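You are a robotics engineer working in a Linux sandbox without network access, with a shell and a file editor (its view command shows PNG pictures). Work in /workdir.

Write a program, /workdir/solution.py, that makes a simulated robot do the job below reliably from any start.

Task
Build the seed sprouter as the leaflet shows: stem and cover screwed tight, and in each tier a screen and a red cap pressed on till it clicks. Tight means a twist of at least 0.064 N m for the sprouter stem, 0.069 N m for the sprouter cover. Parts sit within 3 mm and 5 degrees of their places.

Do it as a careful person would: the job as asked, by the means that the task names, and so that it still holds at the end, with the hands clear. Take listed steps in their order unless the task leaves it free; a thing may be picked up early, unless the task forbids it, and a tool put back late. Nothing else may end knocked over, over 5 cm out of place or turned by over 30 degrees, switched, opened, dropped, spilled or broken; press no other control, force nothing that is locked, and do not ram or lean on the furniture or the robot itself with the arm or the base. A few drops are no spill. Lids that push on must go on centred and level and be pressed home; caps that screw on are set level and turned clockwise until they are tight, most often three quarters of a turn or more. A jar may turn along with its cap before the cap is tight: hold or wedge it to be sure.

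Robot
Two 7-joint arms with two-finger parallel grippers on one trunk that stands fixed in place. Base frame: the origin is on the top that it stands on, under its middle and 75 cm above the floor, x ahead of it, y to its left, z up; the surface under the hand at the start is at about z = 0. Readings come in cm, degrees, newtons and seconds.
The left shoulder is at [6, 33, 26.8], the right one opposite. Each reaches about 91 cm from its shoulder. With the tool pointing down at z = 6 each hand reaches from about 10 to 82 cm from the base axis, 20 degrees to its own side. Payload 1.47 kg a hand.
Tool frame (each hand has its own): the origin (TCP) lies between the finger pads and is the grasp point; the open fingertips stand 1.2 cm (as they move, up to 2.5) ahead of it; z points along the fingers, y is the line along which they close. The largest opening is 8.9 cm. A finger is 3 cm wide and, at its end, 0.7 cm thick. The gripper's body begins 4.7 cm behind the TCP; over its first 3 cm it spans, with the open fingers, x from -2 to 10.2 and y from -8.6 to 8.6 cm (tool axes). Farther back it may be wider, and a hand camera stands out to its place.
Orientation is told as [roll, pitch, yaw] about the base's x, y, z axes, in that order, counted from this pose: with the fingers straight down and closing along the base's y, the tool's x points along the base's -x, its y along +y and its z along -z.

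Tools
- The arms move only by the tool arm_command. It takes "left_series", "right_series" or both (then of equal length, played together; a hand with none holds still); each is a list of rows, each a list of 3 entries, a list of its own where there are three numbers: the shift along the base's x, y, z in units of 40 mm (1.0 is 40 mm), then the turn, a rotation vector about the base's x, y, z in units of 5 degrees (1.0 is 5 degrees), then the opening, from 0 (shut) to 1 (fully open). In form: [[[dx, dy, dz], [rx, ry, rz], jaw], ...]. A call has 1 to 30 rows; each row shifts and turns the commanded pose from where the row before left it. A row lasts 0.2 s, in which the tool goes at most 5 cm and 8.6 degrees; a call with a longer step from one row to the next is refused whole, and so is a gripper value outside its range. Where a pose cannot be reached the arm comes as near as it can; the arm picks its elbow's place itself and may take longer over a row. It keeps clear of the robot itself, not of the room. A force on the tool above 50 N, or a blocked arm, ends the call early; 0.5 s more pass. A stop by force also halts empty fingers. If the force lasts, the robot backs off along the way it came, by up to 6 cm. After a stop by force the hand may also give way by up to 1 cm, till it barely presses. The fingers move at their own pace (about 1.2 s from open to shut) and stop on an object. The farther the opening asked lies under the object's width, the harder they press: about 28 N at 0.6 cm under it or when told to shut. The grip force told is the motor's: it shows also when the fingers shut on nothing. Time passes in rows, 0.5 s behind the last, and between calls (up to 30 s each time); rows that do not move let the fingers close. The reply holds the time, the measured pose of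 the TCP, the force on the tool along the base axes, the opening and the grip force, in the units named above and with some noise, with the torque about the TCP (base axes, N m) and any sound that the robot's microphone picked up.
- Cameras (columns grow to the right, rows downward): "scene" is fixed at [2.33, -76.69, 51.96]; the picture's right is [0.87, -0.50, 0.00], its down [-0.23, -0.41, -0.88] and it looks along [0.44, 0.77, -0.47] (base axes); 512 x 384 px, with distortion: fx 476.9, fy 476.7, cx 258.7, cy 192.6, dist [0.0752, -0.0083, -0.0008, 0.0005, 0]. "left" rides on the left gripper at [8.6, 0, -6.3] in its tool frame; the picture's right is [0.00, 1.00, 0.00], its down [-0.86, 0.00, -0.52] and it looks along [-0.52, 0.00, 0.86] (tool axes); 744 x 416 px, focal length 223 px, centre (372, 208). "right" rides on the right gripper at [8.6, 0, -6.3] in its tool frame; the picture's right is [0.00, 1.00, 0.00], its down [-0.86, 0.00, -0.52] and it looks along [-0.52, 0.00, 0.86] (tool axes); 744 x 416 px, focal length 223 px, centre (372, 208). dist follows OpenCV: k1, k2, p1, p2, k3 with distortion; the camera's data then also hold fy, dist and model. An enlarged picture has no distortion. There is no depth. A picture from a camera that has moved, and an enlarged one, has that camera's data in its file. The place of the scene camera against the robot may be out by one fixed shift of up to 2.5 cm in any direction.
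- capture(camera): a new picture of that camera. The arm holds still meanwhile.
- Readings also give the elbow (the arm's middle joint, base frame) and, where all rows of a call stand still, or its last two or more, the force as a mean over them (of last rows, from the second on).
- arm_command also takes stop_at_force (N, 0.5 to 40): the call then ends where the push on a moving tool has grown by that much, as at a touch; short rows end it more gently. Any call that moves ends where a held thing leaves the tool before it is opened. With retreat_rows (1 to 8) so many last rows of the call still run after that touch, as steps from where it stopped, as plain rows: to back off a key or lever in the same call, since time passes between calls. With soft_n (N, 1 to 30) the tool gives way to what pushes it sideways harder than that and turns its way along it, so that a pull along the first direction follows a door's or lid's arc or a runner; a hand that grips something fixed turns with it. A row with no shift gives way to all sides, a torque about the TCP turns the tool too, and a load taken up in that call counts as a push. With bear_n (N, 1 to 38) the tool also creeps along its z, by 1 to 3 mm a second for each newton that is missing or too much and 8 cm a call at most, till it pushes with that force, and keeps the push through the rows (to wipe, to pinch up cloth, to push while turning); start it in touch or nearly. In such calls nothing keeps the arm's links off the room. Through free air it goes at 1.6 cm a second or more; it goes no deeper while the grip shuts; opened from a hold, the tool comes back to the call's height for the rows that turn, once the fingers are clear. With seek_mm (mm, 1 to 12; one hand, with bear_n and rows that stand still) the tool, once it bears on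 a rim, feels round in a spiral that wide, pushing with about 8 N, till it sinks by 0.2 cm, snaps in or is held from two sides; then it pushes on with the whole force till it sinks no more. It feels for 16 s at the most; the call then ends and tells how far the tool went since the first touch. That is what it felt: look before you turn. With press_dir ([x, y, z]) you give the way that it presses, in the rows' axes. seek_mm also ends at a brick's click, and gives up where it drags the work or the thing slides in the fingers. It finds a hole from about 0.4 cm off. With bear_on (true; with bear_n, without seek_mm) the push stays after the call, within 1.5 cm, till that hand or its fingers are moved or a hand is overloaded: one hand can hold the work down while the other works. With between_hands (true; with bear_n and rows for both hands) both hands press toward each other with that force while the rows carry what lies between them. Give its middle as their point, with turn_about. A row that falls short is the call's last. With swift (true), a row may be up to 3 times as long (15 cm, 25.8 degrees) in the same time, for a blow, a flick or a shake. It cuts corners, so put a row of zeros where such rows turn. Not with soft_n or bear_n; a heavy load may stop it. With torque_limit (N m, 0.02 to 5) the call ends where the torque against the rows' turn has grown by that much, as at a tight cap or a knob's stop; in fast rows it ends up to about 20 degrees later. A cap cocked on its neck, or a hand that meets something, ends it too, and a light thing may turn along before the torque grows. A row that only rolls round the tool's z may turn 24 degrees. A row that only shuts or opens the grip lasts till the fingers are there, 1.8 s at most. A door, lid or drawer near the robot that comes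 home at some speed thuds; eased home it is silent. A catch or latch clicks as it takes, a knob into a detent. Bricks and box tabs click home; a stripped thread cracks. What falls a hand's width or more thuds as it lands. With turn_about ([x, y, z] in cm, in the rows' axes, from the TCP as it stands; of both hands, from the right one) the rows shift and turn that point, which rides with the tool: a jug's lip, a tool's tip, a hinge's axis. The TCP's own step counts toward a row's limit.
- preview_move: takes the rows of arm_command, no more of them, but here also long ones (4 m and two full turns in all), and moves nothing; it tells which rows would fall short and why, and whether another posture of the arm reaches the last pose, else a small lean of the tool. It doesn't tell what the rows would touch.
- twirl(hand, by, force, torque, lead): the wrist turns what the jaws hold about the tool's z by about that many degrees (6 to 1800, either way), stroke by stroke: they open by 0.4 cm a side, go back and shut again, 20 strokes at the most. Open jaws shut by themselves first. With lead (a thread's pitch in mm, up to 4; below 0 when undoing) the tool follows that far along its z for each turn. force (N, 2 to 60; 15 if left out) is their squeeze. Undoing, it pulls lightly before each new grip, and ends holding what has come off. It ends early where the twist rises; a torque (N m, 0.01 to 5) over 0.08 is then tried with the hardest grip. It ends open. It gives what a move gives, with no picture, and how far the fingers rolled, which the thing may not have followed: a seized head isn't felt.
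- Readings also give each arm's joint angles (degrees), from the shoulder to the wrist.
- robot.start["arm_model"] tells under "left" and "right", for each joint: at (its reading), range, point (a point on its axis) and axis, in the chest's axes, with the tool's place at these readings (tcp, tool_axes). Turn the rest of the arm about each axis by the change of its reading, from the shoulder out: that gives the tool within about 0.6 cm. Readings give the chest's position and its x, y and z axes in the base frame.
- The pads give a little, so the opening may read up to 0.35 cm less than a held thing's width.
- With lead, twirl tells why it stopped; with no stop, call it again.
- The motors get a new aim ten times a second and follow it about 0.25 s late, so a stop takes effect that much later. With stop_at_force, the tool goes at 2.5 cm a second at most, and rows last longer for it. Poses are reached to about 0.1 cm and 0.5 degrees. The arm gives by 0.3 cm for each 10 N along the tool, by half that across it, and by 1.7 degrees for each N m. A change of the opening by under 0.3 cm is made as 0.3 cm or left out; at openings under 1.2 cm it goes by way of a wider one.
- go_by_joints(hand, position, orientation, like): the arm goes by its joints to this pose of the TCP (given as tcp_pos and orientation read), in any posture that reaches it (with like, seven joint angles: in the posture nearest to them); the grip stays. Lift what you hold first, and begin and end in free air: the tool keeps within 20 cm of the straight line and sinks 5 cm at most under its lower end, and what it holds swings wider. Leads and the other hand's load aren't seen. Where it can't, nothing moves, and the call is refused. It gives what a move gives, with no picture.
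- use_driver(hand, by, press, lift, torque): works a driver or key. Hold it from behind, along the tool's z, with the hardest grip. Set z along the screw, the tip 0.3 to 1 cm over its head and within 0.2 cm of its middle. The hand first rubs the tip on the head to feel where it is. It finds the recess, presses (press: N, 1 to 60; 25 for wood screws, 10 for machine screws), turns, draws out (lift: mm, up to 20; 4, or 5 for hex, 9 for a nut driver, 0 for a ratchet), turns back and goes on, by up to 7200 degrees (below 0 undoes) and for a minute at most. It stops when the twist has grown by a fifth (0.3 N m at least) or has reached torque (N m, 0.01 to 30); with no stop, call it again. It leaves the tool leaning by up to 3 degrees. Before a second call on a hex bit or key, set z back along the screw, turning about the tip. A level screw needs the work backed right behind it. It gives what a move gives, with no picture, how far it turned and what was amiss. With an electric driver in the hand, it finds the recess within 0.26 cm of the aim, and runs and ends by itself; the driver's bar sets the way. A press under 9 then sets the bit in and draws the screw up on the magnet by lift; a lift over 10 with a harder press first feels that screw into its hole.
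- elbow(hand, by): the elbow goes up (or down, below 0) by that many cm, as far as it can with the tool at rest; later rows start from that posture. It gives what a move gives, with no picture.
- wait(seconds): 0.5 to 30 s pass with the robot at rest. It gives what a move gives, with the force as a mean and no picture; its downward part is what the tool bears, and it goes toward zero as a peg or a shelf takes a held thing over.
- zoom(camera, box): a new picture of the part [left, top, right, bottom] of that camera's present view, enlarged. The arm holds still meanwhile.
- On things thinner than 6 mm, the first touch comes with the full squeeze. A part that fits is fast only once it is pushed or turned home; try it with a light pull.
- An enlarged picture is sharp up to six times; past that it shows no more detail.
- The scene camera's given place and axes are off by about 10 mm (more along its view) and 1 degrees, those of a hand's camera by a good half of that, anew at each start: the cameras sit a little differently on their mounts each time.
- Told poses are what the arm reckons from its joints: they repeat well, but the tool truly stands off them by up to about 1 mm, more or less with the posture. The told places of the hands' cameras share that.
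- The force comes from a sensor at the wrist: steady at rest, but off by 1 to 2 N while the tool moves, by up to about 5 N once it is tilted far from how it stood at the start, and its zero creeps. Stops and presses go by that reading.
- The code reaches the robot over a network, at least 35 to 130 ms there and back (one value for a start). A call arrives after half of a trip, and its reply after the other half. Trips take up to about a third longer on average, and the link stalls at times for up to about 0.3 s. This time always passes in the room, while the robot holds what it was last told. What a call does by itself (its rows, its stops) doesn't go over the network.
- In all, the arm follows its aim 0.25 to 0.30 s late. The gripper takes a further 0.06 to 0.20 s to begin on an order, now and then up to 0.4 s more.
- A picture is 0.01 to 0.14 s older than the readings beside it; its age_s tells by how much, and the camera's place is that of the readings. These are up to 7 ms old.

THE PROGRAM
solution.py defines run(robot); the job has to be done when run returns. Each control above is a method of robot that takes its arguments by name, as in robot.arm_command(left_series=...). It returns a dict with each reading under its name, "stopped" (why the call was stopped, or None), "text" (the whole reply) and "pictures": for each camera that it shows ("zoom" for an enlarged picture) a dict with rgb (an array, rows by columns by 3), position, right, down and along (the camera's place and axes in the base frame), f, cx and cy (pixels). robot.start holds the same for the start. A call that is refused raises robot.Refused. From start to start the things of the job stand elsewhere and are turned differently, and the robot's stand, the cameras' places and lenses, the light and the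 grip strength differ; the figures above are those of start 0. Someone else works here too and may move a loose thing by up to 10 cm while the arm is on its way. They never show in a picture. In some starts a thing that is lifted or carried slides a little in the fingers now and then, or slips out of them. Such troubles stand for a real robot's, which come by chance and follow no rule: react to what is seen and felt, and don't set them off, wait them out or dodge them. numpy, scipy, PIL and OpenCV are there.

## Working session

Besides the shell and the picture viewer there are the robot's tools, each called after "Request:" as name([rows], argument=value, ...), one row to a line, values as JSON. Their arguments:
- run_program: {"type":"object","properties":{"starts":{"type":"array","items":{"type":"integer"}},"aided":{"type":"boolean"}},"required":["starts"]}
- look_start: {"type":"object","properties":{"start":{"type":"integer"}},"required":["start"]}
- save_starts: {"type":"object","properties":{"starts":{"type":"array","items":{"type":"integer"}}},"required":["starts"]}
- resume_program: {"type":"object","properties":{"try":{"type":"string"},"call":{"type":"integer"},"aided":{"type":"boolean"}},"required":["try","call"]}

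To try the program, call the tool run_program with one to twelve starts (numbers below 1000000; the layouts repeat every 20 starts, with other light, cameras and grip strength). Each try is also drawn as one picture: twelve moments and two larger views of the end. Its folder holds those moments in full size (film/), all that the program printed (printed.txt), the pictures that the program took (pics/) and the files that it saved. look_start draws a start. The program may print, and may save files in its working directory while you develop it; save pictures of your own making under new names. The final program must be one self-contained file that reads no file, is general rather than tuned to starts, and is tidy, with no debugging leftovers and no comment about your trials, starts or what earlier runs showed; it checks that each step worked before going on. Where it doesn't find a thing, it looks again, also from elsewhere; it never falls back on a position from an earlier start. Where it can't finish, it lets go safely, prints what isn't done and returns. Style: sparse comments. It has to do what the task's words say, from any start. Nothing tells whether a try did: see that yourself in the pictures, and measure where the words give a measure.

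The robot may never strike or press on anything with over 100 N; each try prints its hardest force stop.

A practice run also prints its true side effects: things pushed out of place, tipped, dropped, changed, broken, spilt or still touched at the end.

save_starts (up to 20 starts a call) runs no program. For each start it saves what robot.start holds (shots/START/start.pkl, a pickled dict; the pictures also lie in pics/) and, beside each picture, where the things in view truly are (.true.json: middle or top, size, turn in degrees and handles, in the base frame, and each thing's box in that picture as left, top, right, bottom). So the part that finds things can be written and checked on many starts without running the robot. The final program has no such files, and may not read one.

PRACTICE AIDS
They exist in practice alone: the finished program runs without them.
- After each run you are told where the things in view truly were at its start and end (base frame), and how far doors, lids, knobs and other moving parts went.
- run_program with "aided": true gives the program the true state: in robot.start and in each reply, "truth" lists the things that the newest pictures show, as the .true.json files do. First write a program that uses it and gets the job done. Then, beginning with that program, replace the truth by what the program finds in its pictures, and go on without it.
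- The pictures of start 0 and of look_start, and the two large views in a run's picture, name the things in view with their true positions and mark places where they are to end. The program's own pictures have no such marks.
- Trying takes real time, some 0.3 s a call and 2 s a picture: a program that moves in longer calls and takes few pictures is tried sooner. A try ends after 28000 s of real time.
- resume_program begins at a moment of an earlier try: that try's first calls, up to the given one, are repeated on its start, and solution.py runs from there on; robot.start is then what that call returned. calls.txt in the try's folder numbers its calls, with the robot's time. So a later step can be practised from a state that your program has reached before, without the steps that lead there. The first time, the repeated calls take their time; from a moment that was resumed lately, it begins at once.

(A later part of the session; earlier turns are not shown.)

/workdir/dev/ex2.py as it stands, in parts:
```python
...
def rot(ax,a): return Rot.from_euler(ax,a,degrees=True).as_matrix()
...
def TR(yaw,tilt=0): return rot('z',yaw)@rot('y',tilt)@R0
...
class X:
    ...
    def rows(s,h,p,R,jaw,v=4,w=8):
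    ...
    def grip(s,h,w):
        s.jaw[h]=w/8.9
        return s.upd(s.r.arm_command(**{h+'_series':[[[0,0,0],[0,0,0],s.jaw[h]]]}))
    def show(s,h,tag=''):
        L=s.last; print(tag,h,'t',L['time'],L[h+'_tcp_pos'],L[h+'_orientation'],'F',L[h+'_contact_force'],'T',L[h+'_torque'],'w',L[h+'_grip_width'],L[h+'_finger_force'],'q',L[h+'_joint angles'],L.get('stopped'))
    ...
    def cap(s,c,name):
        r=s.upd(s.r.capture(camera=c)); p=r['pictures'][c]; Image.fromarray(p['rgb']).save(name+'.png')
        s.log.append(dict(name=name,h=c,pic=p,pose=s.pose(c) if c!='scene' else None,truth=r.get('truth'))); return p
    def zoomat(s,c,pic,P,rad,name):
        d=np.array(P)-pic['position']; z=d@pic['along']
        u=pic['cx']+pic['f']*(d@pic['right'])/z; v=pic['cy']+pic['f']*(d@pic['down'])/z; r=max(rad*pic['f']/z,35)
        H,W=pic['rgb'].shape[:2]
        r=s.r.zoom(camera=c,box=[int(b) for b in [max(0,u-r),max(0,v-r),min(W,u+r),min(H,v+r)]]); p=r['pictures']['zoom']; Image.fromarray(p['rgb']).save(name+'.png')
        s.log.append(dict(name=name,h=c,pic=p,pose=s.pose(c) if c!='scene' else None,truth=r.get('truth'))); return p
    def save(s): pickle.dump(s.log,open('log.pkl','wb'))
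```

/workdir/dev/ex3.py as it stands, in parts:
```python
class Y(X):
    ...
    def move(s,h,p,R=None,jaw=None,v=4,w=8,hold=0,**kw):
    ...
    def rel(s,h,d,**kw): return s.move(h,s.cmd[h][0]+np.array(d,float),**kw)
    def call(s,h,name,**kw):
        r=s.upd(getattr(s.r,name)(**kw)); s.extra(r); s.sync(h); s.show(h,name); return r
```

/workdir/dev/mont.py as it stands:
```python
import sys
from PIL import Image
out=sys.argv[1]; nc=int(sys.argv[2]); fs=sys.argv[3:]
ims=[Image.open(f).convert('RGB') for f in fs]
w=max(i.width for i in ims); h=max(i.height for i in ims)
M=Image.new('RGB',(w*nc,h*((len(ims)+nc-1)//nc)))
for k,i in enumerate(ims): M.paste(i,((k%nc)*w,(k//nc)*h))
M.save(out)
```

Request:
run_program(starts=[0])

```text
start 0: the program ran to its end; ended at 90 s after 21 calls; force stops 0; side effects: none; picture: runs/006_start0/film.png
truly, at the start (base frame, cm): sprouter tier middle [47.5, 15.5, 2.4], turned -90.0 degrees; seed screen middle [42.0, -14.3, 2.0], turned -178.0 degrees; sprouter tier middle [51.2, 33.5, 2.4], turned 82.0 degrees; seed screen middle [48.5, -29.8, 2.0], turned -18.0 degrees; sprouter tier middle [27.8, 29.9, 2.4], turned -98.0 degrees; seed screen middle [21.5, -18.8, 1.6], turned 94.0 degrees; sprouter stem middle [49.5, 0.0, 6.0], turned -90.0 degrees; siphon cap middle [22.4, -30.2, 0.8], turned -172.0 degrees; siphon cap middle [23.9, -10.0, 0.8], turned 88.0 degrees; siphon cap middle [50.3, -7.7, 1.7], turned -175.0 degrees; sprouter cover middle [32.5, 15.5, 2.5], turned -90.0 degrees; sprouter base middle [35.0, 0.0, 3.0], turned -90.0 degrees; sprouter work board middle [40.0, 0.0, 1.1], turned -90.0 degrees; orange t-shirt middle [73.6, 29.3, 3.2], its own corners (two of the hem, then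 the upper outer ends) [[75.0, 21.1, 0.2], [73.2, 27.9, 0.2], [83.9, 33.9, 0.1], [66.1, 23.6, 0.1]], the middle of its top edge [76.1, 37.0, 0.6], 19% lying open; sprouter leaflet middle [68.9, -4.2, 13.3], turned -93.0 degrees
truly, at the end (base frame, cm): sprouter tier middle [47.5, 15.5, 2.4], turned -90.0 degrees; seed screen middle [42.0, -14.3, 2.0], turned -178.0 degrees; sprouter tier middle [51.2, 33.5, 2.4], turned 82.0 degrees; seed screen middle [48.5, -29.8, 2.0], turned -18.0 degrees; sprouter tier middle [27.8, 29.9, 2.4], turned -98.0 degrees; seed screen middle [21.5, -18.8, 1.6], turned 94.0 degrees; sprouter stem middle [35.0, 0.0, 9.0], turned -77.0 degrees; siphon cap middle [22.4, -30.2, 0.8], turned -172.0 degrees; siphon cap middle [23.9, -10.0, 0.8], turned 88.0 degrees; siphon cap middle [50.2, -7.7, 1.7], turned -176.0 degrees; sprouter cover middle [32.5, 15.5, 2.5], turned -90.0 degrees; sprouter base middle [35.0, 0.0, 3.0], turned -90.0 degrees; sprouter work board middle [40.0, 0.0, 1.1], turned -90.0 degrees; sprouter leaflet middle [68.9, -4.2, 13.3], turned -93.0 degrees; herb stand work board middle [40.0, -12.5, -23.7], turned 0.0 degrees
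 right t 6.9 [49.71, 0.03, 18.22] [0.0, 0.1, -90.1] F [0.3, 0.4, 1.2] T [-0.03, 0.02, -0.01] w 3.56 0.1 q [38.6, 17.0, -1.7, 102.9, 0.7, 60.0, -53.3] None
 right t 8.5 [49.63, -0.04, 9.08] [0.0, 0.1, -90.1] F [0.3, 0.2, 0.2] T [-0.02, 0.04, -0.01] w 3.56 0.1 q [37.9, 24.0, -1.0, 108.9, 0.7, 47.1, -53.3] None
grip right t 10.3 [49.59, -0.01, 9.03] [0.0, 0.1, -90.1] F [0.1, 0.1, 0.1] T [-0.01, 0.0, -0.01] w 1.4 27.9 q [38.0, 24.1, -1.0, 109.0, 0.7, 46.9, -53.3] None
up right t 11.7 [49.63, 0.01, 16.1] [-0.1, 0.1, -90.0] F [0.2, -0.2, 0.2] T [0.04, 0.02, 0.0] w 1.4 27.6 q [37.5, 18.3, -0.5, 104.8, 0.3, 56.9, -53.1] None
 right t 13.6 [35.03, -0.02, 16.01] [0.0, 0.1, -90.1] F [0.0, 0.2, 0.3] T [-0.04, 0.01, -0.01] w 1.4 28.3 q [43.3, -0.9, 5.2, 129.8, 0.2, 51.0, -41.5] None
 right t 14.8 [35.16, -0.03, 13.66] [-0.1, 0.1, -90.1] F [0.0, 0.2, 0.1] T [-0.02, 0.0, 0.0] w 1.4 27.6 q [43.2, 1.5, 5.4, 131.3, 0.0, 47.1, -41.4] None
STOP stopped in row 17 (right hand): the force on the tool changed by as much as was asked; the commanded pose now lies on the row's line, as far along as the tool got
   >> stopped in row 17 (right hand): the force on the tool changed by as much as was asked; the commanded pose now lies on the row's line, as far along as the tool got
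down right t 19.2 [35.05, 0.0, 12.3] [0.0, 0.0, -90.1] F [-0.8, 0.4, 0.7] T [-0.07, -0.11, 0.0] w 1.4 28.0 q [43.2, 2.9, 5.5, 132.3, -0.4, 44.8, -41.0] stopped in row 17 (right hand): the force on the tool changed by as much as was asked; the commanded pose now lies on the row's line, as far along as the tool got
wait right t 20.2 [35.05, 0.0, 12.3] [0.0, 0.0, -90.1] F [-0.5, 0.3, 0.5] T [-0.06, -0.09, -0.01] w 1.4 28.2 q [43.2, 2.9, 5.5, 132.3, -0.4, 44.8, -41.0] None
   >> fingers rolled: 1040.0
   >> strokes: 8
   >> stopped: the twist at the wrist rose to the torque asked for
twirl right t 89.5 [35.08, -0.01, 11.93] [0.0, 0.1, 155.6] F [-0.1, 0.1, 0.4] T [-0.01, -0.02, -0.01] w 2.16 0.0 q [30.4, 3.5, 18.3, 132.5, -1.7, 44.3, 74.3] the twist at the wrist rose to the torque asked for
```

```bash
cd /workdir/runs/006_start0; cat calls.txt | tail -8; python3 ../../dev/mont.py /tmp/a.png 2 held.png heldz.png over.png overz.png onz.png twz.png
```

```text
14 15.0 s zoom
15 19.2 s arm_command
16 20.2 s wait
17 20.3 s capture
18 20.5 s zoom
19 89.5 s twirl
20 89.5 s capture
21 89.8 s zoom
```

View /tmp/a.png

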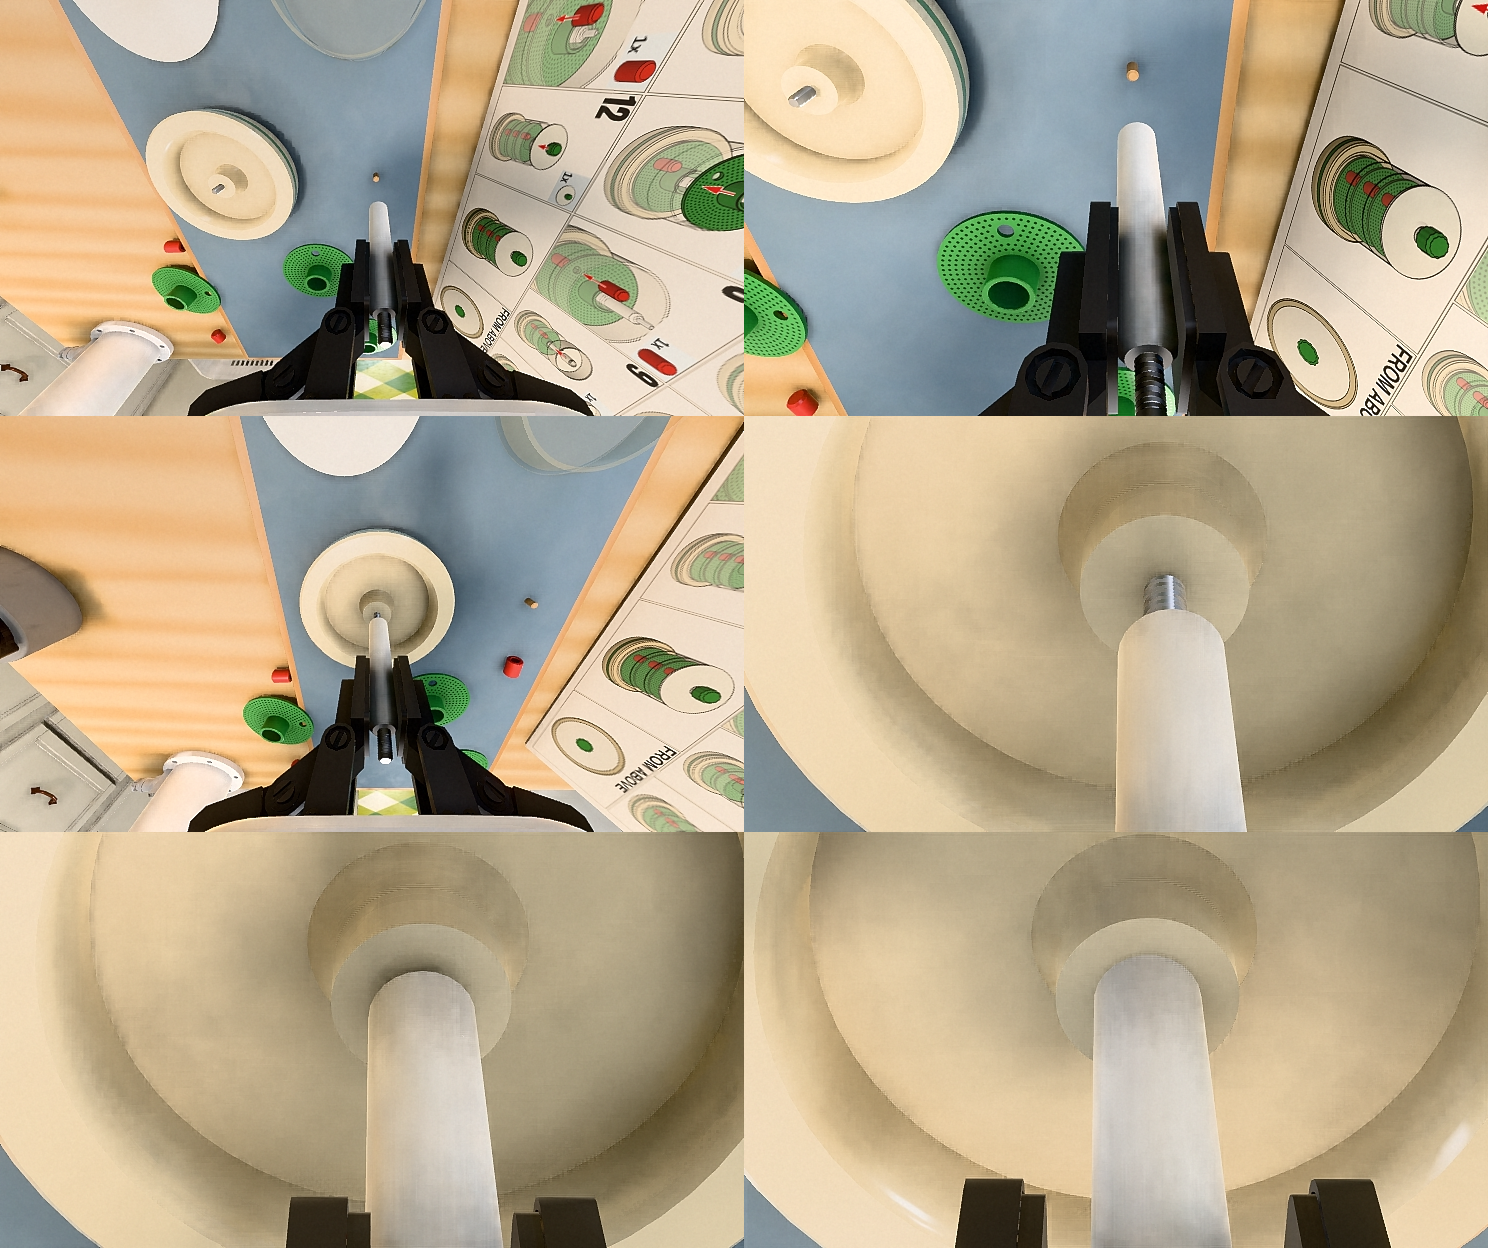

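```bash
cd /workdir; cat dev/ex2.py dev/ex3.py > solution.py; cat >> solution.py <<'E'
def run(robot):
    x=Y(robot); h='right'; o=np.array([.1,0,.06])
    x.move(h,x.cmd[h][0],TR(-60),jaw=.3)
    x.grip(h,0); x.call(h,'wait',seconds=.6)
    for i in range(14):
        p,R=x.cmd[h]
        x.move(h,p,rot('z',-4)@R,hold=3); x.show(h,i)
    x.grip(h,2.4)
    for t in (.1,.15,.25,.4):
        x.call(h,'twirl',hand=h,by=120,lead=1.0,torque=t)
E
```

```text
(no output)
```

Request:
resume_program(try="006_start0", call=20)

```text
start 0: the program ran to its end; ended at 184 s after 22 calls; force stops 0; side effects: none; picture: runs/007_start0/film.png
truly, at the start (base frame, cm): sprouter tier middle [47.5, 15.5, 2.4], turned -90.0 degrees; seed screen middle [42.0, -14.3, 2.0], turned -178.0 degrees; sprouter tier middle [51.2, 33.5, 2.4], turned 82.0 degrees; seed screen middle [48.5, -29.8, 2.0], turned -18.0 degrees; sprouter tier middle [27.8, 29.9, 2.4], turned -98.0 degrees; seed screen middle [21.5, -18.8, 1.6], turned 94.0 degrees; sprouter stem middle [49.5, 0.0, 6.0], turned -90.0 degrees; siphon cap middle [22.4, -30.2, 0.8], turned -172.0 degrees; siphon cap middle [23.9, -10.0, 0.8], turned 88.0 degrees; siphon cap middle [50.3, -7.7, 1.7], turned -175.0 degrees; sprouter cover middle [32.5, 15.5, 2.5], turned -90.0 degrees; sprouter base middle [35.0, 0.0, 3.0], turned -90.0 degrees; sprouter work board middle [40.0, 0.0, 1.1], turned -90.0 degrees; orange t-shirt middle [73.6, 29.3, 3.2], its own corners (two of the hem, then the upper outer ends) [[75.0, 21.1, 0.2], [73.2, 27.9, 0.2], [83.9, 33.9, 0.1], [66.1, 23.6, 0.1]], the middle of its top edge [76.1, 37.0, 0.6], 19% lying open; sprouter leaflet middle [68.9, -4.2, 13.3], turned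 -93.0 degrees
truly, at the end (base frame, cm): sprouter tier middle [47.5, 15.5, 2.4], turned -90.0 degrees; seed screen middle [42.0, -14.3, 2.0], turned -178.0 degrees; sprouter tier middle [51.2, 33.5, 2.4], turned 82.0 degrees; seed screen middle [48.5, -29.8, 2.0], turned -18.0 degrees; sprouter tier middle [27.8, 29.9, 2.4], turned -98.0 degrees; seed screen middle [21.5, -18.8, 1.6], turned 94.0 degrees; sprouter stem middle [36.0, -0.2, 9.0], turned -165.0 degrees; siphon cap middle [22.4, -30.2, 0.8], turned -172.0 degrees; siphon cap middle [23.9, -10.0, 0.8], turned 88.0 degrees; siphon cap middle [50.2, -7.7, 1.7], turned -176.0 degrees; sprouter cover middle [32.5, 15.5, 2.5], turned -90.0 degrees; sprouter base middle [36.0, -0.2, 3.0], turned -165.0 degrees; sprouter work board middle [40.0, 0.0, 1.1], turned -90.0 degrees; sprouter leaflet middle [68.9, -4.2, 13.3], turned -93.0 degrees; herb stand work board middle [40.0, -12.5, -23.7], turned 0.0 degrees
49.9] None
5 right t 104.8 [35.06, 0.0, 11.92] [0.1, -0.1, -83.7] F [0.1, 0.8, 0.4] T [-0.06, -0.04, 0.2] w 1.4 27.7 q [25.8, 3.6, 23.0, 132.5, -2.2, 44.2, -46.0] None
6 right t 106.2 [35.06, 0.02, 11.92] [0.1, -0.1, -87.6] F [0.3, 0.8, 0.5] T [-0.06, -0.01, 0.19] w 1.4 27.7 q [25.9, 3.6, 22.9, 132.4, -2.2, 44.2, -42.0] None
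7 right t 107.6 [35.06, 0.08, 11.9] [0.1, -0.1, -91.8] F [0.2, 1.7, 0.4] T [-0.06, -0.04, 0.15] w 1.4 27.6 q [26.1, 3.7, 22.8, 132.4, -2.2, 44.2, -37.8] None
8 right t 109.0 [35.07, 0.01, 11.93] [0.1, 0.0, -95.5] F [0.2, 0.4, 0.6] T [-0.02, -0.02, 0.18] w 1.4 27.7 q [26.2, 3.6, 22.6, 132.5, -2.1, 44.1, -34.2] None
9 right t 110.3 [35.08, 0.01, 11.93] [0.1, 0.0, -99.6] F [0.3, 0.3, 0.3] T [-0.02, -0.01, 0.19] w 1.37 27.7 q [26.3, 3.6, 22.5, 132.4, -2.1, 44.2, -30.2] None
10 right t 111.7 [35.08, 0.01, 11.93] [0.1, 0.0, -103.7] F [0.3, 0.7, 0.2] T [-0.08, -0.01, 0.22] w 1.4 27.8 q [26.4, 3.6, 22.3, 132.4, -2.1, 44.2, -26.0] None
11 right t 113.1 [35.11, -0.01, 11.93] [0.1, 0.0, -107.8] F [1.5, 2.3, 0.0] T [-0.05, -0.05, 0.08] w 1.4 28.4 q [26.6, 3.6, 22.2, 132.5, -2.1, 44.1, -22.1] None
12 right t 114.5 [35.12, 0.02, 11.93] [0.2, 0.0, -111.7] F [2.4, 0.4, 0.1] T [-0.03, -0.05, 0.14] w 1.4 28.4 q [26.7, 3.6, 22.0, 132.4, -2.2, 44.1, -18.0] None
13 right t 115.9 [35.12, -0.04, 11.93] [0.2, 0.1, -115.9] F [2.2, -0.4, 0.3] T [-0.02, -0.04, 0.16] w 1.4 28.0 q [26.8, 3.5, 21.9, 132.6, -2.1, 44.1, -13.9] None
   >> fingers rolled: 1.0
   >> strokes: 2
   >> stopped: the twist at the wrist rose to the torque asked for
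twirl right t 129.0 [35.16, 0.0, 11.89] [0.1, 0.1, -117.8] F [0.0, 0.5, 0.2] T [-0.08, -0.01, -0.01] w 2.16 0.1 q [26.8, 3.6, 21.9, 132.5, -2.1, 44.0, -12.1] the twist at the wrist rose to the torque asked for
   >> fingers rolled: 1.0
   >> strokes: 2
   >> stopped: the twist at the wrist rose to the torque asked for
twirl right t 141.2 [35.17, -0.04, 11.86] [0.1, 0.2, -127.7] F [-0.1, 0.4, -0.3] T [-0.06, -0.02, 0.0] w 2.16 0.0 q [27.1, 3.6, 21.5, 132.6, -2.0, 43.9, -2.2] the twist at the wrist rose to the torque asked for
   >> fingers rolled: 120.0
   >> strokes: 3
twirl right t 159.8 [35.55, -0.6, 11.81] [-0.3, -0.1, 135.5] F [0.0, 0.0, 0.4] T [0.0, 0.0, 0.0] w 2.16 0.0 q [29.7, 3.2, 17.9, 133.1, -1.3, 43.6, 93.1] None
   >> fingers rolled: 120.0
   >> strokes: 3
twirl right t 184.1 [36.05, -0.67, 12.09] [-0.3, 0.9, 100.3] F [-0.1, 0.1, 0.1] T [-0.02, -0.01, -0.01] w 2.16 0.0 q [30.4, 3.8, 17.1, 131.7, -2.9, 45.1, 129.3] None
```

```bash
cd /workdir; head -8 runs/007_start0/printed.txt | cut -c1-130
```

```text
wait right t 96.5 [35.06, -0.04, 11.94] [0.2, 0.0, -60.2] F [0.2, 0.3, 0.0] T [-0.05, 0.01, 0.0] w 1.4 27.9 q [24.9, 3.5, 23.8, 13
0 right t 97.9 [35.06, -0.04, 11.93] [0.2, 0.0, -63.7] F [0.0, 0.0, 0.0] T [-0.01, -0.03, 0.06] w 1.4 27.6 q [25.1, 3.5, 23.7, 132
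1 right t 99.2 [35.06, -0.04, 11.93] [0.2, 0.0, -67.7] F [-0.1, 0.2, 0.1] T [-0.04, -0.05, 0.09] w 1.4 27.9 q [25.2, 3.5, 23.6, 13
2 right t 100.6 [35.06, -0.04, 11.92] [0.2, 0.0, -71.6] F [0.0, 0.0, 0.3] T [-0.02, -0.04, 0.08] w 1.4 27.6 q [25.3, 3.5, 23.4, 13
3 right t 102.0 [35.05, -0.01, 11.92] [0.2, 0.0, -75.7] F [-0.4, 1.6, 0.3] T [-0.07, -0.05, 0.12] w 1.4 28.5 q [25.5, 3.5, 23.3, 1
4 right t 103.4 [35.06, -0.02, 11.92] [0.1, -0.1, -79.8] F [0.2, 0.2, 0.3] T [-0.07, 0.01, 0.16] w 1.4 27.8 q [25.6, 3.6, 23.2, 13
5 right t 104.8 [35.06, 0.0, 11.92] [0.1, -0.1, -83.7] F [0.1, 0.8, 0.4] T [-0.06, -0.04, 0.2] w 1.4 27.7 q [25.8, 3.6, 23.0, 132.
6 right t 106.2 [35.06, 0.02, 11.92] [0.1, -0.1, -87.6] F [0.3, 0.8, 0.5] T [-0.06, -0.01, 0.19] w 1.4 27.7 q [25.9, 3.6, 22.9, 13
```

```bash
cd /workdir; cat dev/ex2.py dev/ex3.py > solution.py; cat >> solution.py <<'E'
def run(robot):
    x=Y(robot); h='right'; o=np.array([.1,0,.06])
    def tcp(P,R,dx=.3): return np.array(P)-R@[dx,0,2.5]
    def snap(n,P,r=6,h='right'):
        p=x.cap(h,n); x.zoomat(h,p,P,r,n+'z')
    x.move(h,[35.1,0,11.9],jaw=.4); x.rel(h,[0,0,8])
    R=TR(-90,22)
    x.move(h,tcp(o+[47.5,15.5,18],R),R,jaw=3.6/8.9)
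    x.move(h,tcp(o+[47.5,15.5,5],R)); x.show(h)
    x.move(h,tcp(o+[47.5,15.5,2.4],R),v=.5,stop_at_force=5); x.show(h)
    x.grip(h,0); x.show(h,'grip')
    x.rel(h,[0,0,3],v=1.5); snap('t1',[47.5,15.5,5.4])
    x.rel(h,[0,0,11.5])
    x.move(h,tcp(o+[35,0,14.5+1.5],R)); x.show(h); snap('t2',[35,0,16])
    x.move(h,tcp(o+[35,0,3.7+1.5],R),v=.5,stop_at_force=5); x.show(h,'down'); snap('t3',[35,0,6])
    x.grip(h,3.6); x.move(h,tcp(o+[35,0,16],R),v=2); snap('t4',[35,0,6])
    R=TR(-150,22)
    x.move(h,tcp([42.1,-14.3,16],R),R,jaw=4.4/8.9)
    x.move(h,tcp([42.1,-14.3,4],R)); x.show(h)
    x.move(h,tcp([42.1,-14.3,.96+1.2],R),v=.5,stop_at_force=5); x.show(h)
    x.grip(h,0); x.show(h,'grip')
    x.rel(h,[0,0,3],v=1.5); snap('s1',[42.1,-14.3,5])
    x.rel(h,[0,0,11.5])
    R=TR(-62.4,22)
    x.move(h,tcp(o+[35,0,14.5+1.2],R),R); x.show(h); snap('s2',[35,0,15])
    x.move(h,tcp(o+[35,0,4.0+1.2],R),v=.5,stop_at_force=5); x.show(h,'down'); snap('s3',[35,0,5])
    x.grip(h,4.2); x.move(h,tcp(o+[35,0,16],R),v=2); snap('s4',[35,0,6])
    # cap
    R=TR(-86,0); a=R[:,0]
    c=o+[50.2,-7.7,1.7]
    x.move(h,tcp(c+[0,0,14],R,-1.6),R,jaw=2.8/8.9)
    x.move(h,tcp(c+[0,0,3],R,-1.6)); snap('c0',c,3)
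    x.move(h,tcp(c+[0,0,-.6],R,-1.6),v=.5,stop_at_force=5); x.show(h)
    x.grip(h,0); x.show(h,'grip'); x.rel(h,[0,0,3],v=1.5); snap('c1',c+[0,0,3],3)
    x.move(h,[42,-20,18]);
    Rg=TR(90,-45); Rt=TR(-90,-45); H=np.array([38,-20,14.])
    x.move(h,[40,-22,18],TR(90,0))
    x.move(h,H-Rg@[-1.6,0,1.9],Rg); x.show(h,'giver')
    x.move('left',[38,10,35],TR(-90,0),jaw=3/8.9)
    x.move('left',H-Rt@[0,0,2.5+5],Rt); x.show('left','taker'); snap('h1',H,3,'left'); snap('h2',H,3)
    print(robot.preview_move(left_series=x.rows('left',H-Rt@[0,0,2.5+.1],Rt,3/8.9,v=.5))['text'])
    x.move('left',H-Rt@[0,0,2.5+.15],Rt,v=.5,stop_at_force=4); x.show('left','taker'); snap('h3',H,3,'left')
    x.save()
E
```

```text
(no output)
```

Request:
resume_program(try="006_start0", call=20)

```text
start 0: the program ran to its end; ended at 157 s after 60 calls; force stops 0; side effects: sp siphon3 is still touched; picture: runs/008_start0/film.png
truly, at the start (base frame, cm): sprouter tier middle [47.5, 15.5, 2.4], turned -90.0 degrees; seed screen middle [42.0, -14.3, 2.0], turned -178.0 degrees; sprouter tier middle [51.2, 33.5, 2.4], turned 82.0 degrees; seed screen middle [48.5, -29.8, 2.0], turned -18.0 degrees; sprouter tier middle [27.8, 29.9, 2.4], turned -98.0 degrees; seed screen middle [21.5, -18.8, 1.6], turned 94.0 degrees; sprouter stem middle [49.5, 0.0, 6.0], turned -90.0 degrees; siphon cap middle [22.4, -30.2, 0.8], turned -172.0 degrees; siphon cap middle [23.9, -10.0, 0.8], turned 88.0 degrees; siphon cap middle [50.3, -7.7, 1.7], turned -175.0 degrees; sprouter cover middle [32.5, 15.5, 2.5], turned -90.0 degrees; sprouter base middle [35.0, 0.0, 3.0], turned -90.0 degrees; sprouter work board middle [40.0, 0.0, 1.1], turned -90.0 degrees; orange t-shirt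 middle [73.6, 29.3, 3.2], its own corners (two of the hem, then the upper outer ends) [[75.0, 21.1, 0.2], [73.2, 27.9, 0.2], [83.9, 33.9, 0.1], [66.1, 23.6, 0.1]], the middle of its top edge [76.1, 37.0, 0.6], 19% lying open; sprouter leaflet middle [68.9, -4.2, 13.3], turned -93.0 degrees
truly, at the end (base frame, cm): sprouter tier middle [47.5, 15.5, 2.4], turned -90.0 degrees; seed screen middle [42.1, -14.4, 2.0], turned -174.0 degrees; sprouter tier middle [51.2, 33.5, 2.4], turned 82.0 degrees; seed screen middle [48.5, -29.8, 2.0], turned -18.0 degrees; sprouter tier middle [27.8, 29.9, 2.4], turned -98.0 degrees; seed screen middle [21.5, -18.8, 1.6], turned 94.0 degrees; sprouter stem middle [35.0, 0.0, 9.0], turned -77.0 degrees; siphon cap middle [22.4, -30.2, 0.8], turned -172.0 degrees; siphon cap middle [23.9, -10.0, 0.8], turned 88.0 degrees; siphon cap middle [38.0, -19.9, 14.1], turned -61.0 degrees; sprouter cover middle [32.5, 15.5, 2.5], turned -90.0 degrees; sprouter base middle [35.0, 0.0, 3.0], turned -90.0 degrees; sprouter work board middle [40.0, 0.0, 1.1], turned -90.0 degrees; sprouter leaflet middle [68.9, -4.2, 13.3], turned -93.0 degrees; herb stand work board middle [40.0, -12.5, -23.7], turned 0.0 degrees
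the tool changed by as much as was asked; the commanded pose now lies on the row's line, as far along as the tool got
 right t 114.5 [41.04, -14.86, 6.18] [0.1, 21.8, -149.8] F [0.1, 0.1, 0.3] T [-0.02, -0.02, -0.01] w 4.39 0.0 q [-14.8, -0.6, 48.7, 160.5, 30.5, -2.1, -26.9] None
 right t 115.9 [41.06, -14.82, 4.32] [0.1, 21.8, -149.8] F [-0.3, 0.4, 0.5] T [-0.06, -0.07, -0.03] w 4.39 0.1 q [4.1, 4.5, 27.0, 161.1, 17.8, -7.4, -17.7] None
grip right t 117.3 [41.03, -14.84, 4.33] [0.1, 21.8, -149.8] F [-0.4, 0.3, 0.4] T [-0.06, -0.07, -0.03] w 3.17 27.9 q [4.2, 4.4, 26.9, 161.2, 17.9, -7.4, -17.7] None
STOP stopped in row 1 (right hand): the held thing left the tool; the commanded pose is now the measured one
   >> stopped in row 1 (right hand): the held thing left the tool; the commanded pose is now the measured one
 right t 123.2 [35.58, -1.02, 18.07] [0.0, 22.1, -62.3] F [-0.5, 0.6, 0.2] T [-0.1, -0.09, -0.02] w 0.0 22.5 q [8.7, -6.3, 28.9, 133.6, 32.0, 52.5, -100.1] None
STOP stopped in row 5 (right hand): the force on the tool changed by as much as was asked; the commanded pose now lies on the row's line, as far along as the tool got
   >> stopped in row 5 (right hand): the force on the tool changed by as much as was asked; the commanded pose now lies on the row's line, as far along as the tool got
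down right t 125.3 [35.66, -1.04, 16.37] [0.0, 22.2, -62.5] F [0.0, 0.0, 0.4] T [-0.05, -0.03, -0.01] w 0.0 22.1 q [8.9, -4.3, 29.1, 134.7, 32.1, 49.5, -100.8] stopped in row 5 (right hand): the force on the tool changed by as much as was asked; the commanded pose now lies on the row's line, as far along as the tool got
 right t 134.1 [50.13, -6.13, 3.64] [0.0, -0.2, -86.0] F [-0.3, 0.4, 0.1] T [-0.06, -0.06, 0.0] w 2.84 0.0 q [11.9, 27.0, 20.1, 117.3, -15.0, 38.2, -52.2] None
grip right t 135.5 [50.14, -6.13, 3.65] [0.0, -0.2, -86.0] F [-0.3, 0.5, 0.0] T [-0.07, -0.05, 0.0] w 1.6 27.8 q [11.9, 27.0, 20.1, 117.2, -15.0, 38.2, -52.2] None
giver right t 147.5 [38.06, -22.36, 14.22] [-0.1, -45.0, 90.2] F [-0.5, 0.5, -0.3] T [-0.05, -0.1, -0.05] w 1.48 28.1 q [-20.7, -12.8, 13.5, 152.2, 55.6, 63.3, 45.4] None
taker left t 152.8 [38.06, -14.73, 19.4] [0.0, -44.9, -90.0] F [-0.2, -0.5, -0.1] T [0.03, -0.03, 0.03] w 3.01 0.1 q [-64.8, -19.7, 110.3, 123.8, 85.3, 43.3, 77.4] None
every row is in reach
taker left t 156.4 [38.09, -18.15, 15.92] [0.1, -44.9, -90.0] F [-0.3, -0.3, 0.4] T [0.06, -0.03, 0.03] w 3.01 0.2 q [-71.4, -29.9, 117.6, 118.7, 94.6, 46.4, 75.1] None
```

```bash
cd /workdir/runs/008_start0; head -12 printed.txt | cut -c1-230; python3 ../../dev/mont.py /tmp/a.png 2 t1.png t2.png t3.png s1.png c1.png h1z.png h2z.png h3.png
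```

```text
 right t 97.3 [47.54, 14.24, 7.27] [0.1, 22.0, -90.0] F [-0.6, 0.5, 0.0] T [-0.08, -0.11, -0.04] w 3.56 0.0 q [22.9, 35.3, 25.1, 105.3, 4.1, 27.0, -51.5] None
 right t 99.1 [47.55, 14.23, 4.68] [0.1, 21.9, -90.0] F [-0.2, 0.5, 0.2] T [-0.08, -0.05, -0.02] w 3.56 0.0 q [23.6, 38.3, 24.4, 105.3, 3.4, 24.1, -51.7] None
grip right t 100.5 [47.53, 14.23, 4.68] [0.2, 21.9, -90.0] F [-0.2, 0.6, 0.2] T [-0.07, -0.09, -0.01] w 2.39 28.1 q [23.6, 38.3, 24.4, 105.4, 3.4, 24.1, -51.7] None
STOP stopped in row 1 (right hand): the held thing left the tool; the commanded pose is now the measured one
   >> stopped in row 1 (right hand): the held thing left the tool; the commanded pose is now the measured one
 right t 104.6 [35.1, -1.18, 18.27] [0.2, 22.0, -90.0] F [-0.4, 0.4, 0.3] T [-0.09, -0.09, -0.04] w 0.0 22.8 q [5.6, -15.4, 35.4, 142.3, 39.4, 41.9, -76.7] None
STOP stopped in row 6 (right hand): the force on the tool changed by as much as was asked; the commanded pose now lies on the row's line, as far along as the tool got
   >> stopped in row 6 (right hand): the force on the tool changed by as much as was asked; the commanded pose now lies on the row's line, as far along as the tool got
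down right t 106.8 [35.09, -1.23, 16.36] [0.0, 22.0, -90.0] F [-1.2, -0.3, 1.6] T [-0.13, -0.08, -0.02] w 0.0 22.3 q [6.1, -12.6, 35.9, 143.6, 40.0, 38.2, -77.9] stopped in row 6 (right hand): the force on the tool changed by as m
 right t 114.5 [41.04, -14.86, 6.18] [0.1, 21.8, -149.8] F [0.1, 0.1, 0.3] T [-0.02, -0.02, -0.01] w 4.39 0.0 q [-14.8, -0.6, 48.7, 160.5, 30.5, -2.1, -26.9] None
 right t 115.9 [41.06, -14.82, 4.32] [0.1, 21.8, -149.8] F [-0.3, 0.4, 0.5] T [-0.06, -0.07, -0.03] w 4.39 0.1 q [4.1, 4.5, 27.0, 161.1, 17.8, -7.4, -17.7] None
grip right t 117.3 [41.03, -14.84, 4.33] [0.1, 21.8, -149.8] F [-0.4, 0.3, 0.4] T [-0.06, -0.07, -0.03] w 3.17 27.9 q [4.2, 4.4, 26.9, 161.2, 17.9, -7.4, -17.7] None
```

View /tmp/a.png

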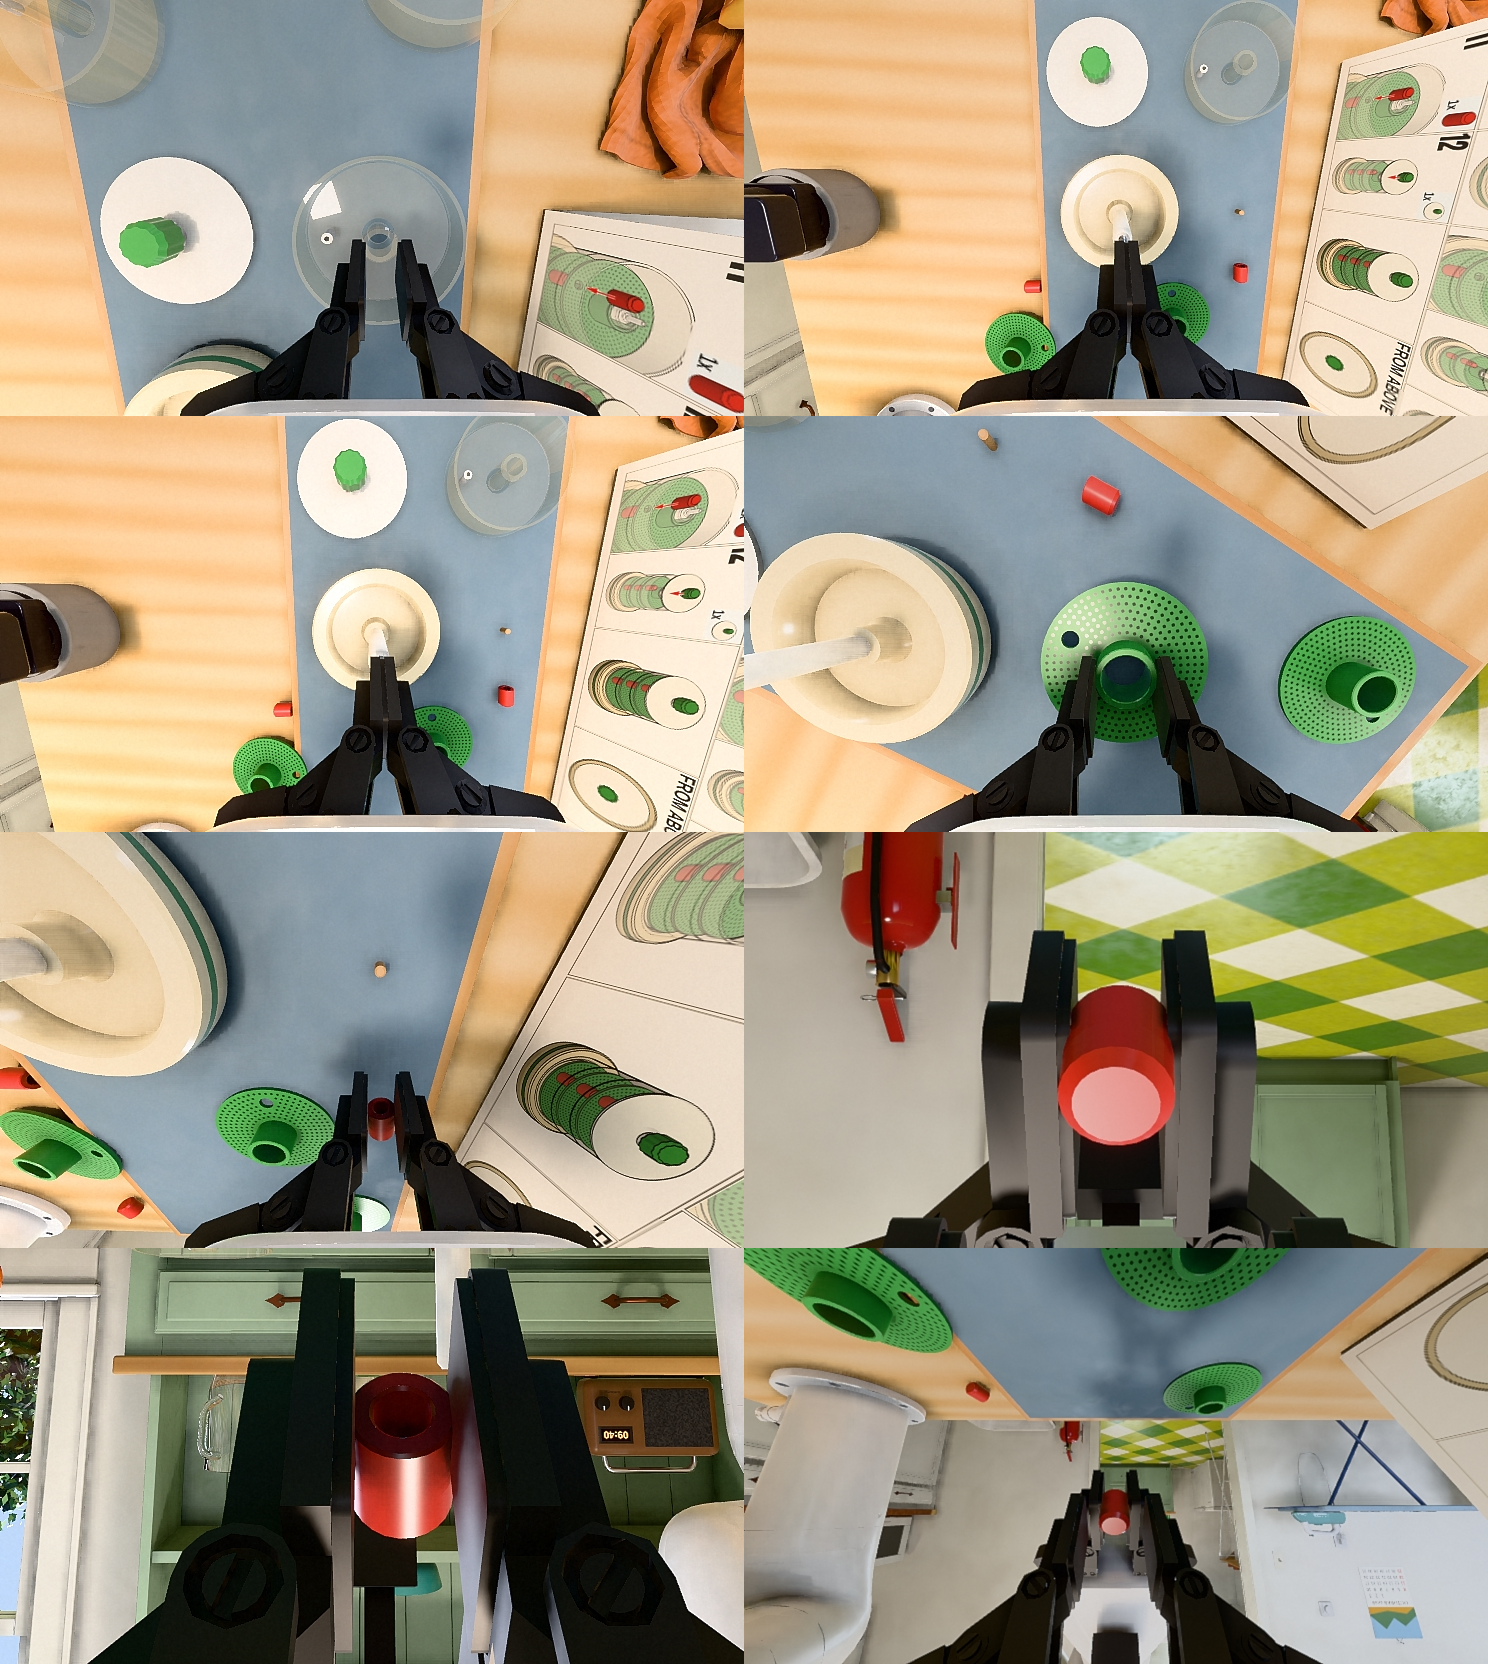

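```bash
cd /workdir; cat dev/ex2.py dev/ex3.py > solution.py; cat >> solution.py <<'E'
def run(robot):
    x=Y(robot); h='right'; o=np.array([.1,0,.06])
    def tcp(P,R,dx=.3): return np.array(P)-R@[dx,0,2.5]
    def snap(n,P,r=6,h='right'):
        p=x.cap(h,n); x.zoomat(h,p,P,r,n+'z')
    def sh(t):
        L=x.last; print(t,L['time'],L[h+'_tcp_pos'],L[h+'_contact_force'],L[h+'_grip_width'],L[h+'_finger_force'])
    x.move(h,[35.1,0,11.9],jaw=.4); x.rel(h,[0,0,8])
    R=TR(-90,22)
    x.move(h,tcp(o+[47.5,15.5,18],R),R,jaw=3.6/8.9)
    for k in range(3):
        x.move(h,tcp(o+[47.5,15.5,5],R),jaw=3.6/8.9)
        x.move(h,tcp(o+[47.5,15.5,2.4],R),v=.5,stop_at_force=5)
        x.grip(h,0); sh('grip')
        if k==0:
            snap('a',[47.5,15.5,3],3)
            for i in range(6):
                r=x.rel(h,[0,0,.3]); sh(i)
                if r['stopped']: break
        else:
            r=x.rel(h,[0,0,3],v=1.5); sh('up')
        snap(f'b{k}',[47.5,15.5,4],6)
        if not r['stopped']:
            x.move(h,tcp(o+[47.5,15.5,2.4],R),v=.5,stop_at_force=5)
        x.grip(h,3.6)
    x.save()
E
```

```text
(no output)
```

Request:
resume_program(try="006_start0", call=20)

```text
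start 0: the program ran to its end; ended at 126 s after 34 calls; force stops 0; side effects: none; picture: runs/009_start0/film.png
truly, at the start (base frame, cm): sprouter tier middle [47.5, 15.5, 2.4], turned -90.0 degrees; seed screen middle [42.0, -14.3, 2.0], turned -178.0 degrees; sprouter tier middle [51.2, 33.5, 2.4], turned 82.0 degrees; seed screen middle [48.5, -29.8, 2.0], turned -18.0 degrees; sprouter tier middle [27.8, 29.9, 2.4], turned -98.0 degrees; seed screen middle [21.5, -18.8, 1.6], turned 94.0 degrees; sprouter stem middle [49.5, 0.0, 6.0], turned -90.0 degrees; siphon cap middle [22.4, -30.2, 0.8], turned -172.0 degrees; siphon cap middle [23.9, -10.0, 0.8], turned 88.0 degrees; siphon cap middle [50.3, -7.7, 1.7], turned -175.0 degrees; sprouter cover middle [32.5, 15.5, 2.5], turned -90.0 degrees; sprouter base middle [35.0, 0.0, 3.0], turned -90.0 degrees; sprouter work board middle [40.0, 0.0, 1.1], turned -90.0 degrees; orange t-shirt middle [73.6, 29.3, 3.2], its own corners (two of the hem, then the upper outer ends) [[75.0, 21.1, 0.2], [73.2, 27.9, 0.2], [83.9, 33.9, 0.1], [66.1, 23.6, 0.1]], the middle of its top edge [76.1, 37.0, 0.6], 19% lying open; sprouter leaflet middle [68.9, -4.2, 13.3], turned -93.0 degrees
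truly, at the end (base frame, cm): sprouter tier middle [47.5, 15.6, 2.4], turned -90.0 degrees; seed screen middle [42.0, -14.3, 2.0], turned -178.0 degrees; sprouter tier middle [51.2, 33.5, 2.4], turned 82.0 degrees; seed screen middle [48.5, -29.8, 2.0], turned -18.0 degrees; sprouter tier middle [27.8, 29.9, 2.4], turned -98.0 degrees; seed screen middle [21.5, -18.8, 1.6], turned 94.0 degrees; sprouter stem middle [35.0, 0.0, 9.0], turned -77.0 degrees; siphon cap middle [22.4, -30.2, 0.8], turned -172.0 degrees; siphon cap middle [23.9, -10.0, 0.8], turned 88.0 degrees; siphon cap middle [50.2, -7.7, 1.7], turned -176.0 degrees; sprouter cover middle [32.5, 15.5, 2.5], turned -90.0 degrees; sprouter work board middle [40.0, 0.0, 1.1], turned -90.0 degrees; sprouter base middle [35.0, 0.0, 3.0], turned -90.0 degrees; sprouter leaflet middle [68.9, -4.2, 13.3], turned -93.0 degrees; orange t-shirt middle [73.6, 29.3, 3.2], its own corners (two of the hem, then the upper outer ends) [[75.0, 21.1, 0.2], [73.2, 27.9, 0.2], [83.9, 33.9, 0.1], [66.1, 23.6, 0.1]], the middle of its top edge [76.1, 37.0, 0.6], 19% lying open; herb stand work board middle [40.0, -12.5, -23.7], turned 0.0 degrees
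grip 100.5 [47.53, 14.2, 4.69] [-0.4, 0.3, 0.6] 2.39 28.1
0 101.7 [47.53, 14.17, 4.96] [-0.4, 0.6, -0.5] 2.39 28.4
1 102.5 [47.52, 14.2, 5.28] [-0.5, 0.2, -0.2] 2.39 27.8
2 103.3 [47.56, 14.22, 5.56] [-0.4, 0.4, -0.4] 2.39 28.0
3 104.1 [47.52, 14.21, 5.88] [-0.2, 0.5, -0.5] 2.39 28.3
4 104.9 [47.54, 14.21, 6.21] [-0.3, 0.4, -0.3] 2.39 27.8
5 105.7 [47.52, 14.2, 6.5] [-0.2, 0.4, -0.5] 2.39 28.0
grip 112.7 [47.53, 14.19, 4.7] [-0.8, 0.5, 0.1] 2.39 28.0
up 113.8 [47.48, 14.2, 7.73] [-0.1, 0.4, -0.4] 2.39 28.1
grip 121.2 [47.53, 14.2, 4.69] [-0.3, 0.7, 0.2] 2.39 27.8
up 122.4 [47.55, 14.22, 7.71] [0.0, 0.5, -0.5] 2.39 28.2
```

```bash
cd /workdir; python3 -c "
import pickle
for l in pickle.load(open('runs/008_start0/log.pkl','rb')):
    if l['name'][-1]!='z': print(l['name'],l['pose'][0])
"; sed -n 1,32p runs/008_start0/calls.txt | tr '\n' ';'; cd runs; python3 ../dev/mont.py /tmp/a.png 2 008_start0/t1z.png 009_start0/b1z.png 009_start0/az.png 008_start0/s1z.png
```

```text
t1 [47.53 14.27  7.7 ]
t2 [35.1  -1.18 18.27]
t3 [35.09 -1.23 16.36]
t4 [35.07 -1.2  18.24]
s1 [ 41.04 -14.79   7.24]
s2 [35.58 -1.02 18.07]
s3 [35.66 -1.04 16.37]
s4 [35.6  -1.06 18.29]
c0 [50.19 -6.06  7.33]
c1 [50.1  -6.15  6.67]
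h1 [ 38.06 -14.73  19.4 ]
h2 [ 38.07 -22.37  14.22]
h3 [ 38.09 -18.15  15.92]
1 2.8 s go_by_joints;2 5.3 s go_by_joints;3 6.9 s arm_command;4 8.5 s arm_command;5 8.5 s capture;6 8.8 s zoom;7 10.3 s arm_command;8 11.7 s arm_command;9 11.8 s capture;10 12.0 s zoom;11 13.6 s arm_command;12 14.8 s arm_command;13 14.8 s capture;14 15.0 s zoom;15 19.2 s arm_command;16 20.2 s wait;17 20.3 s capture;18 20.5 s zoom;19 89.5 s twirl;20 89.5 s capture;21 90.7 s arm_command;22 91.7 s arm_command;23 95.9 s arm_command;24 97.3 s arm_command;25 99.1 s arm_command;26 100.5 s arm_command;27 101.7 s arm_command;28 101.7 s capture;29 102.0 s zoom;30 102.7 s arm_command;31 104.6 s arm_command;32 104.7 s capture;
```

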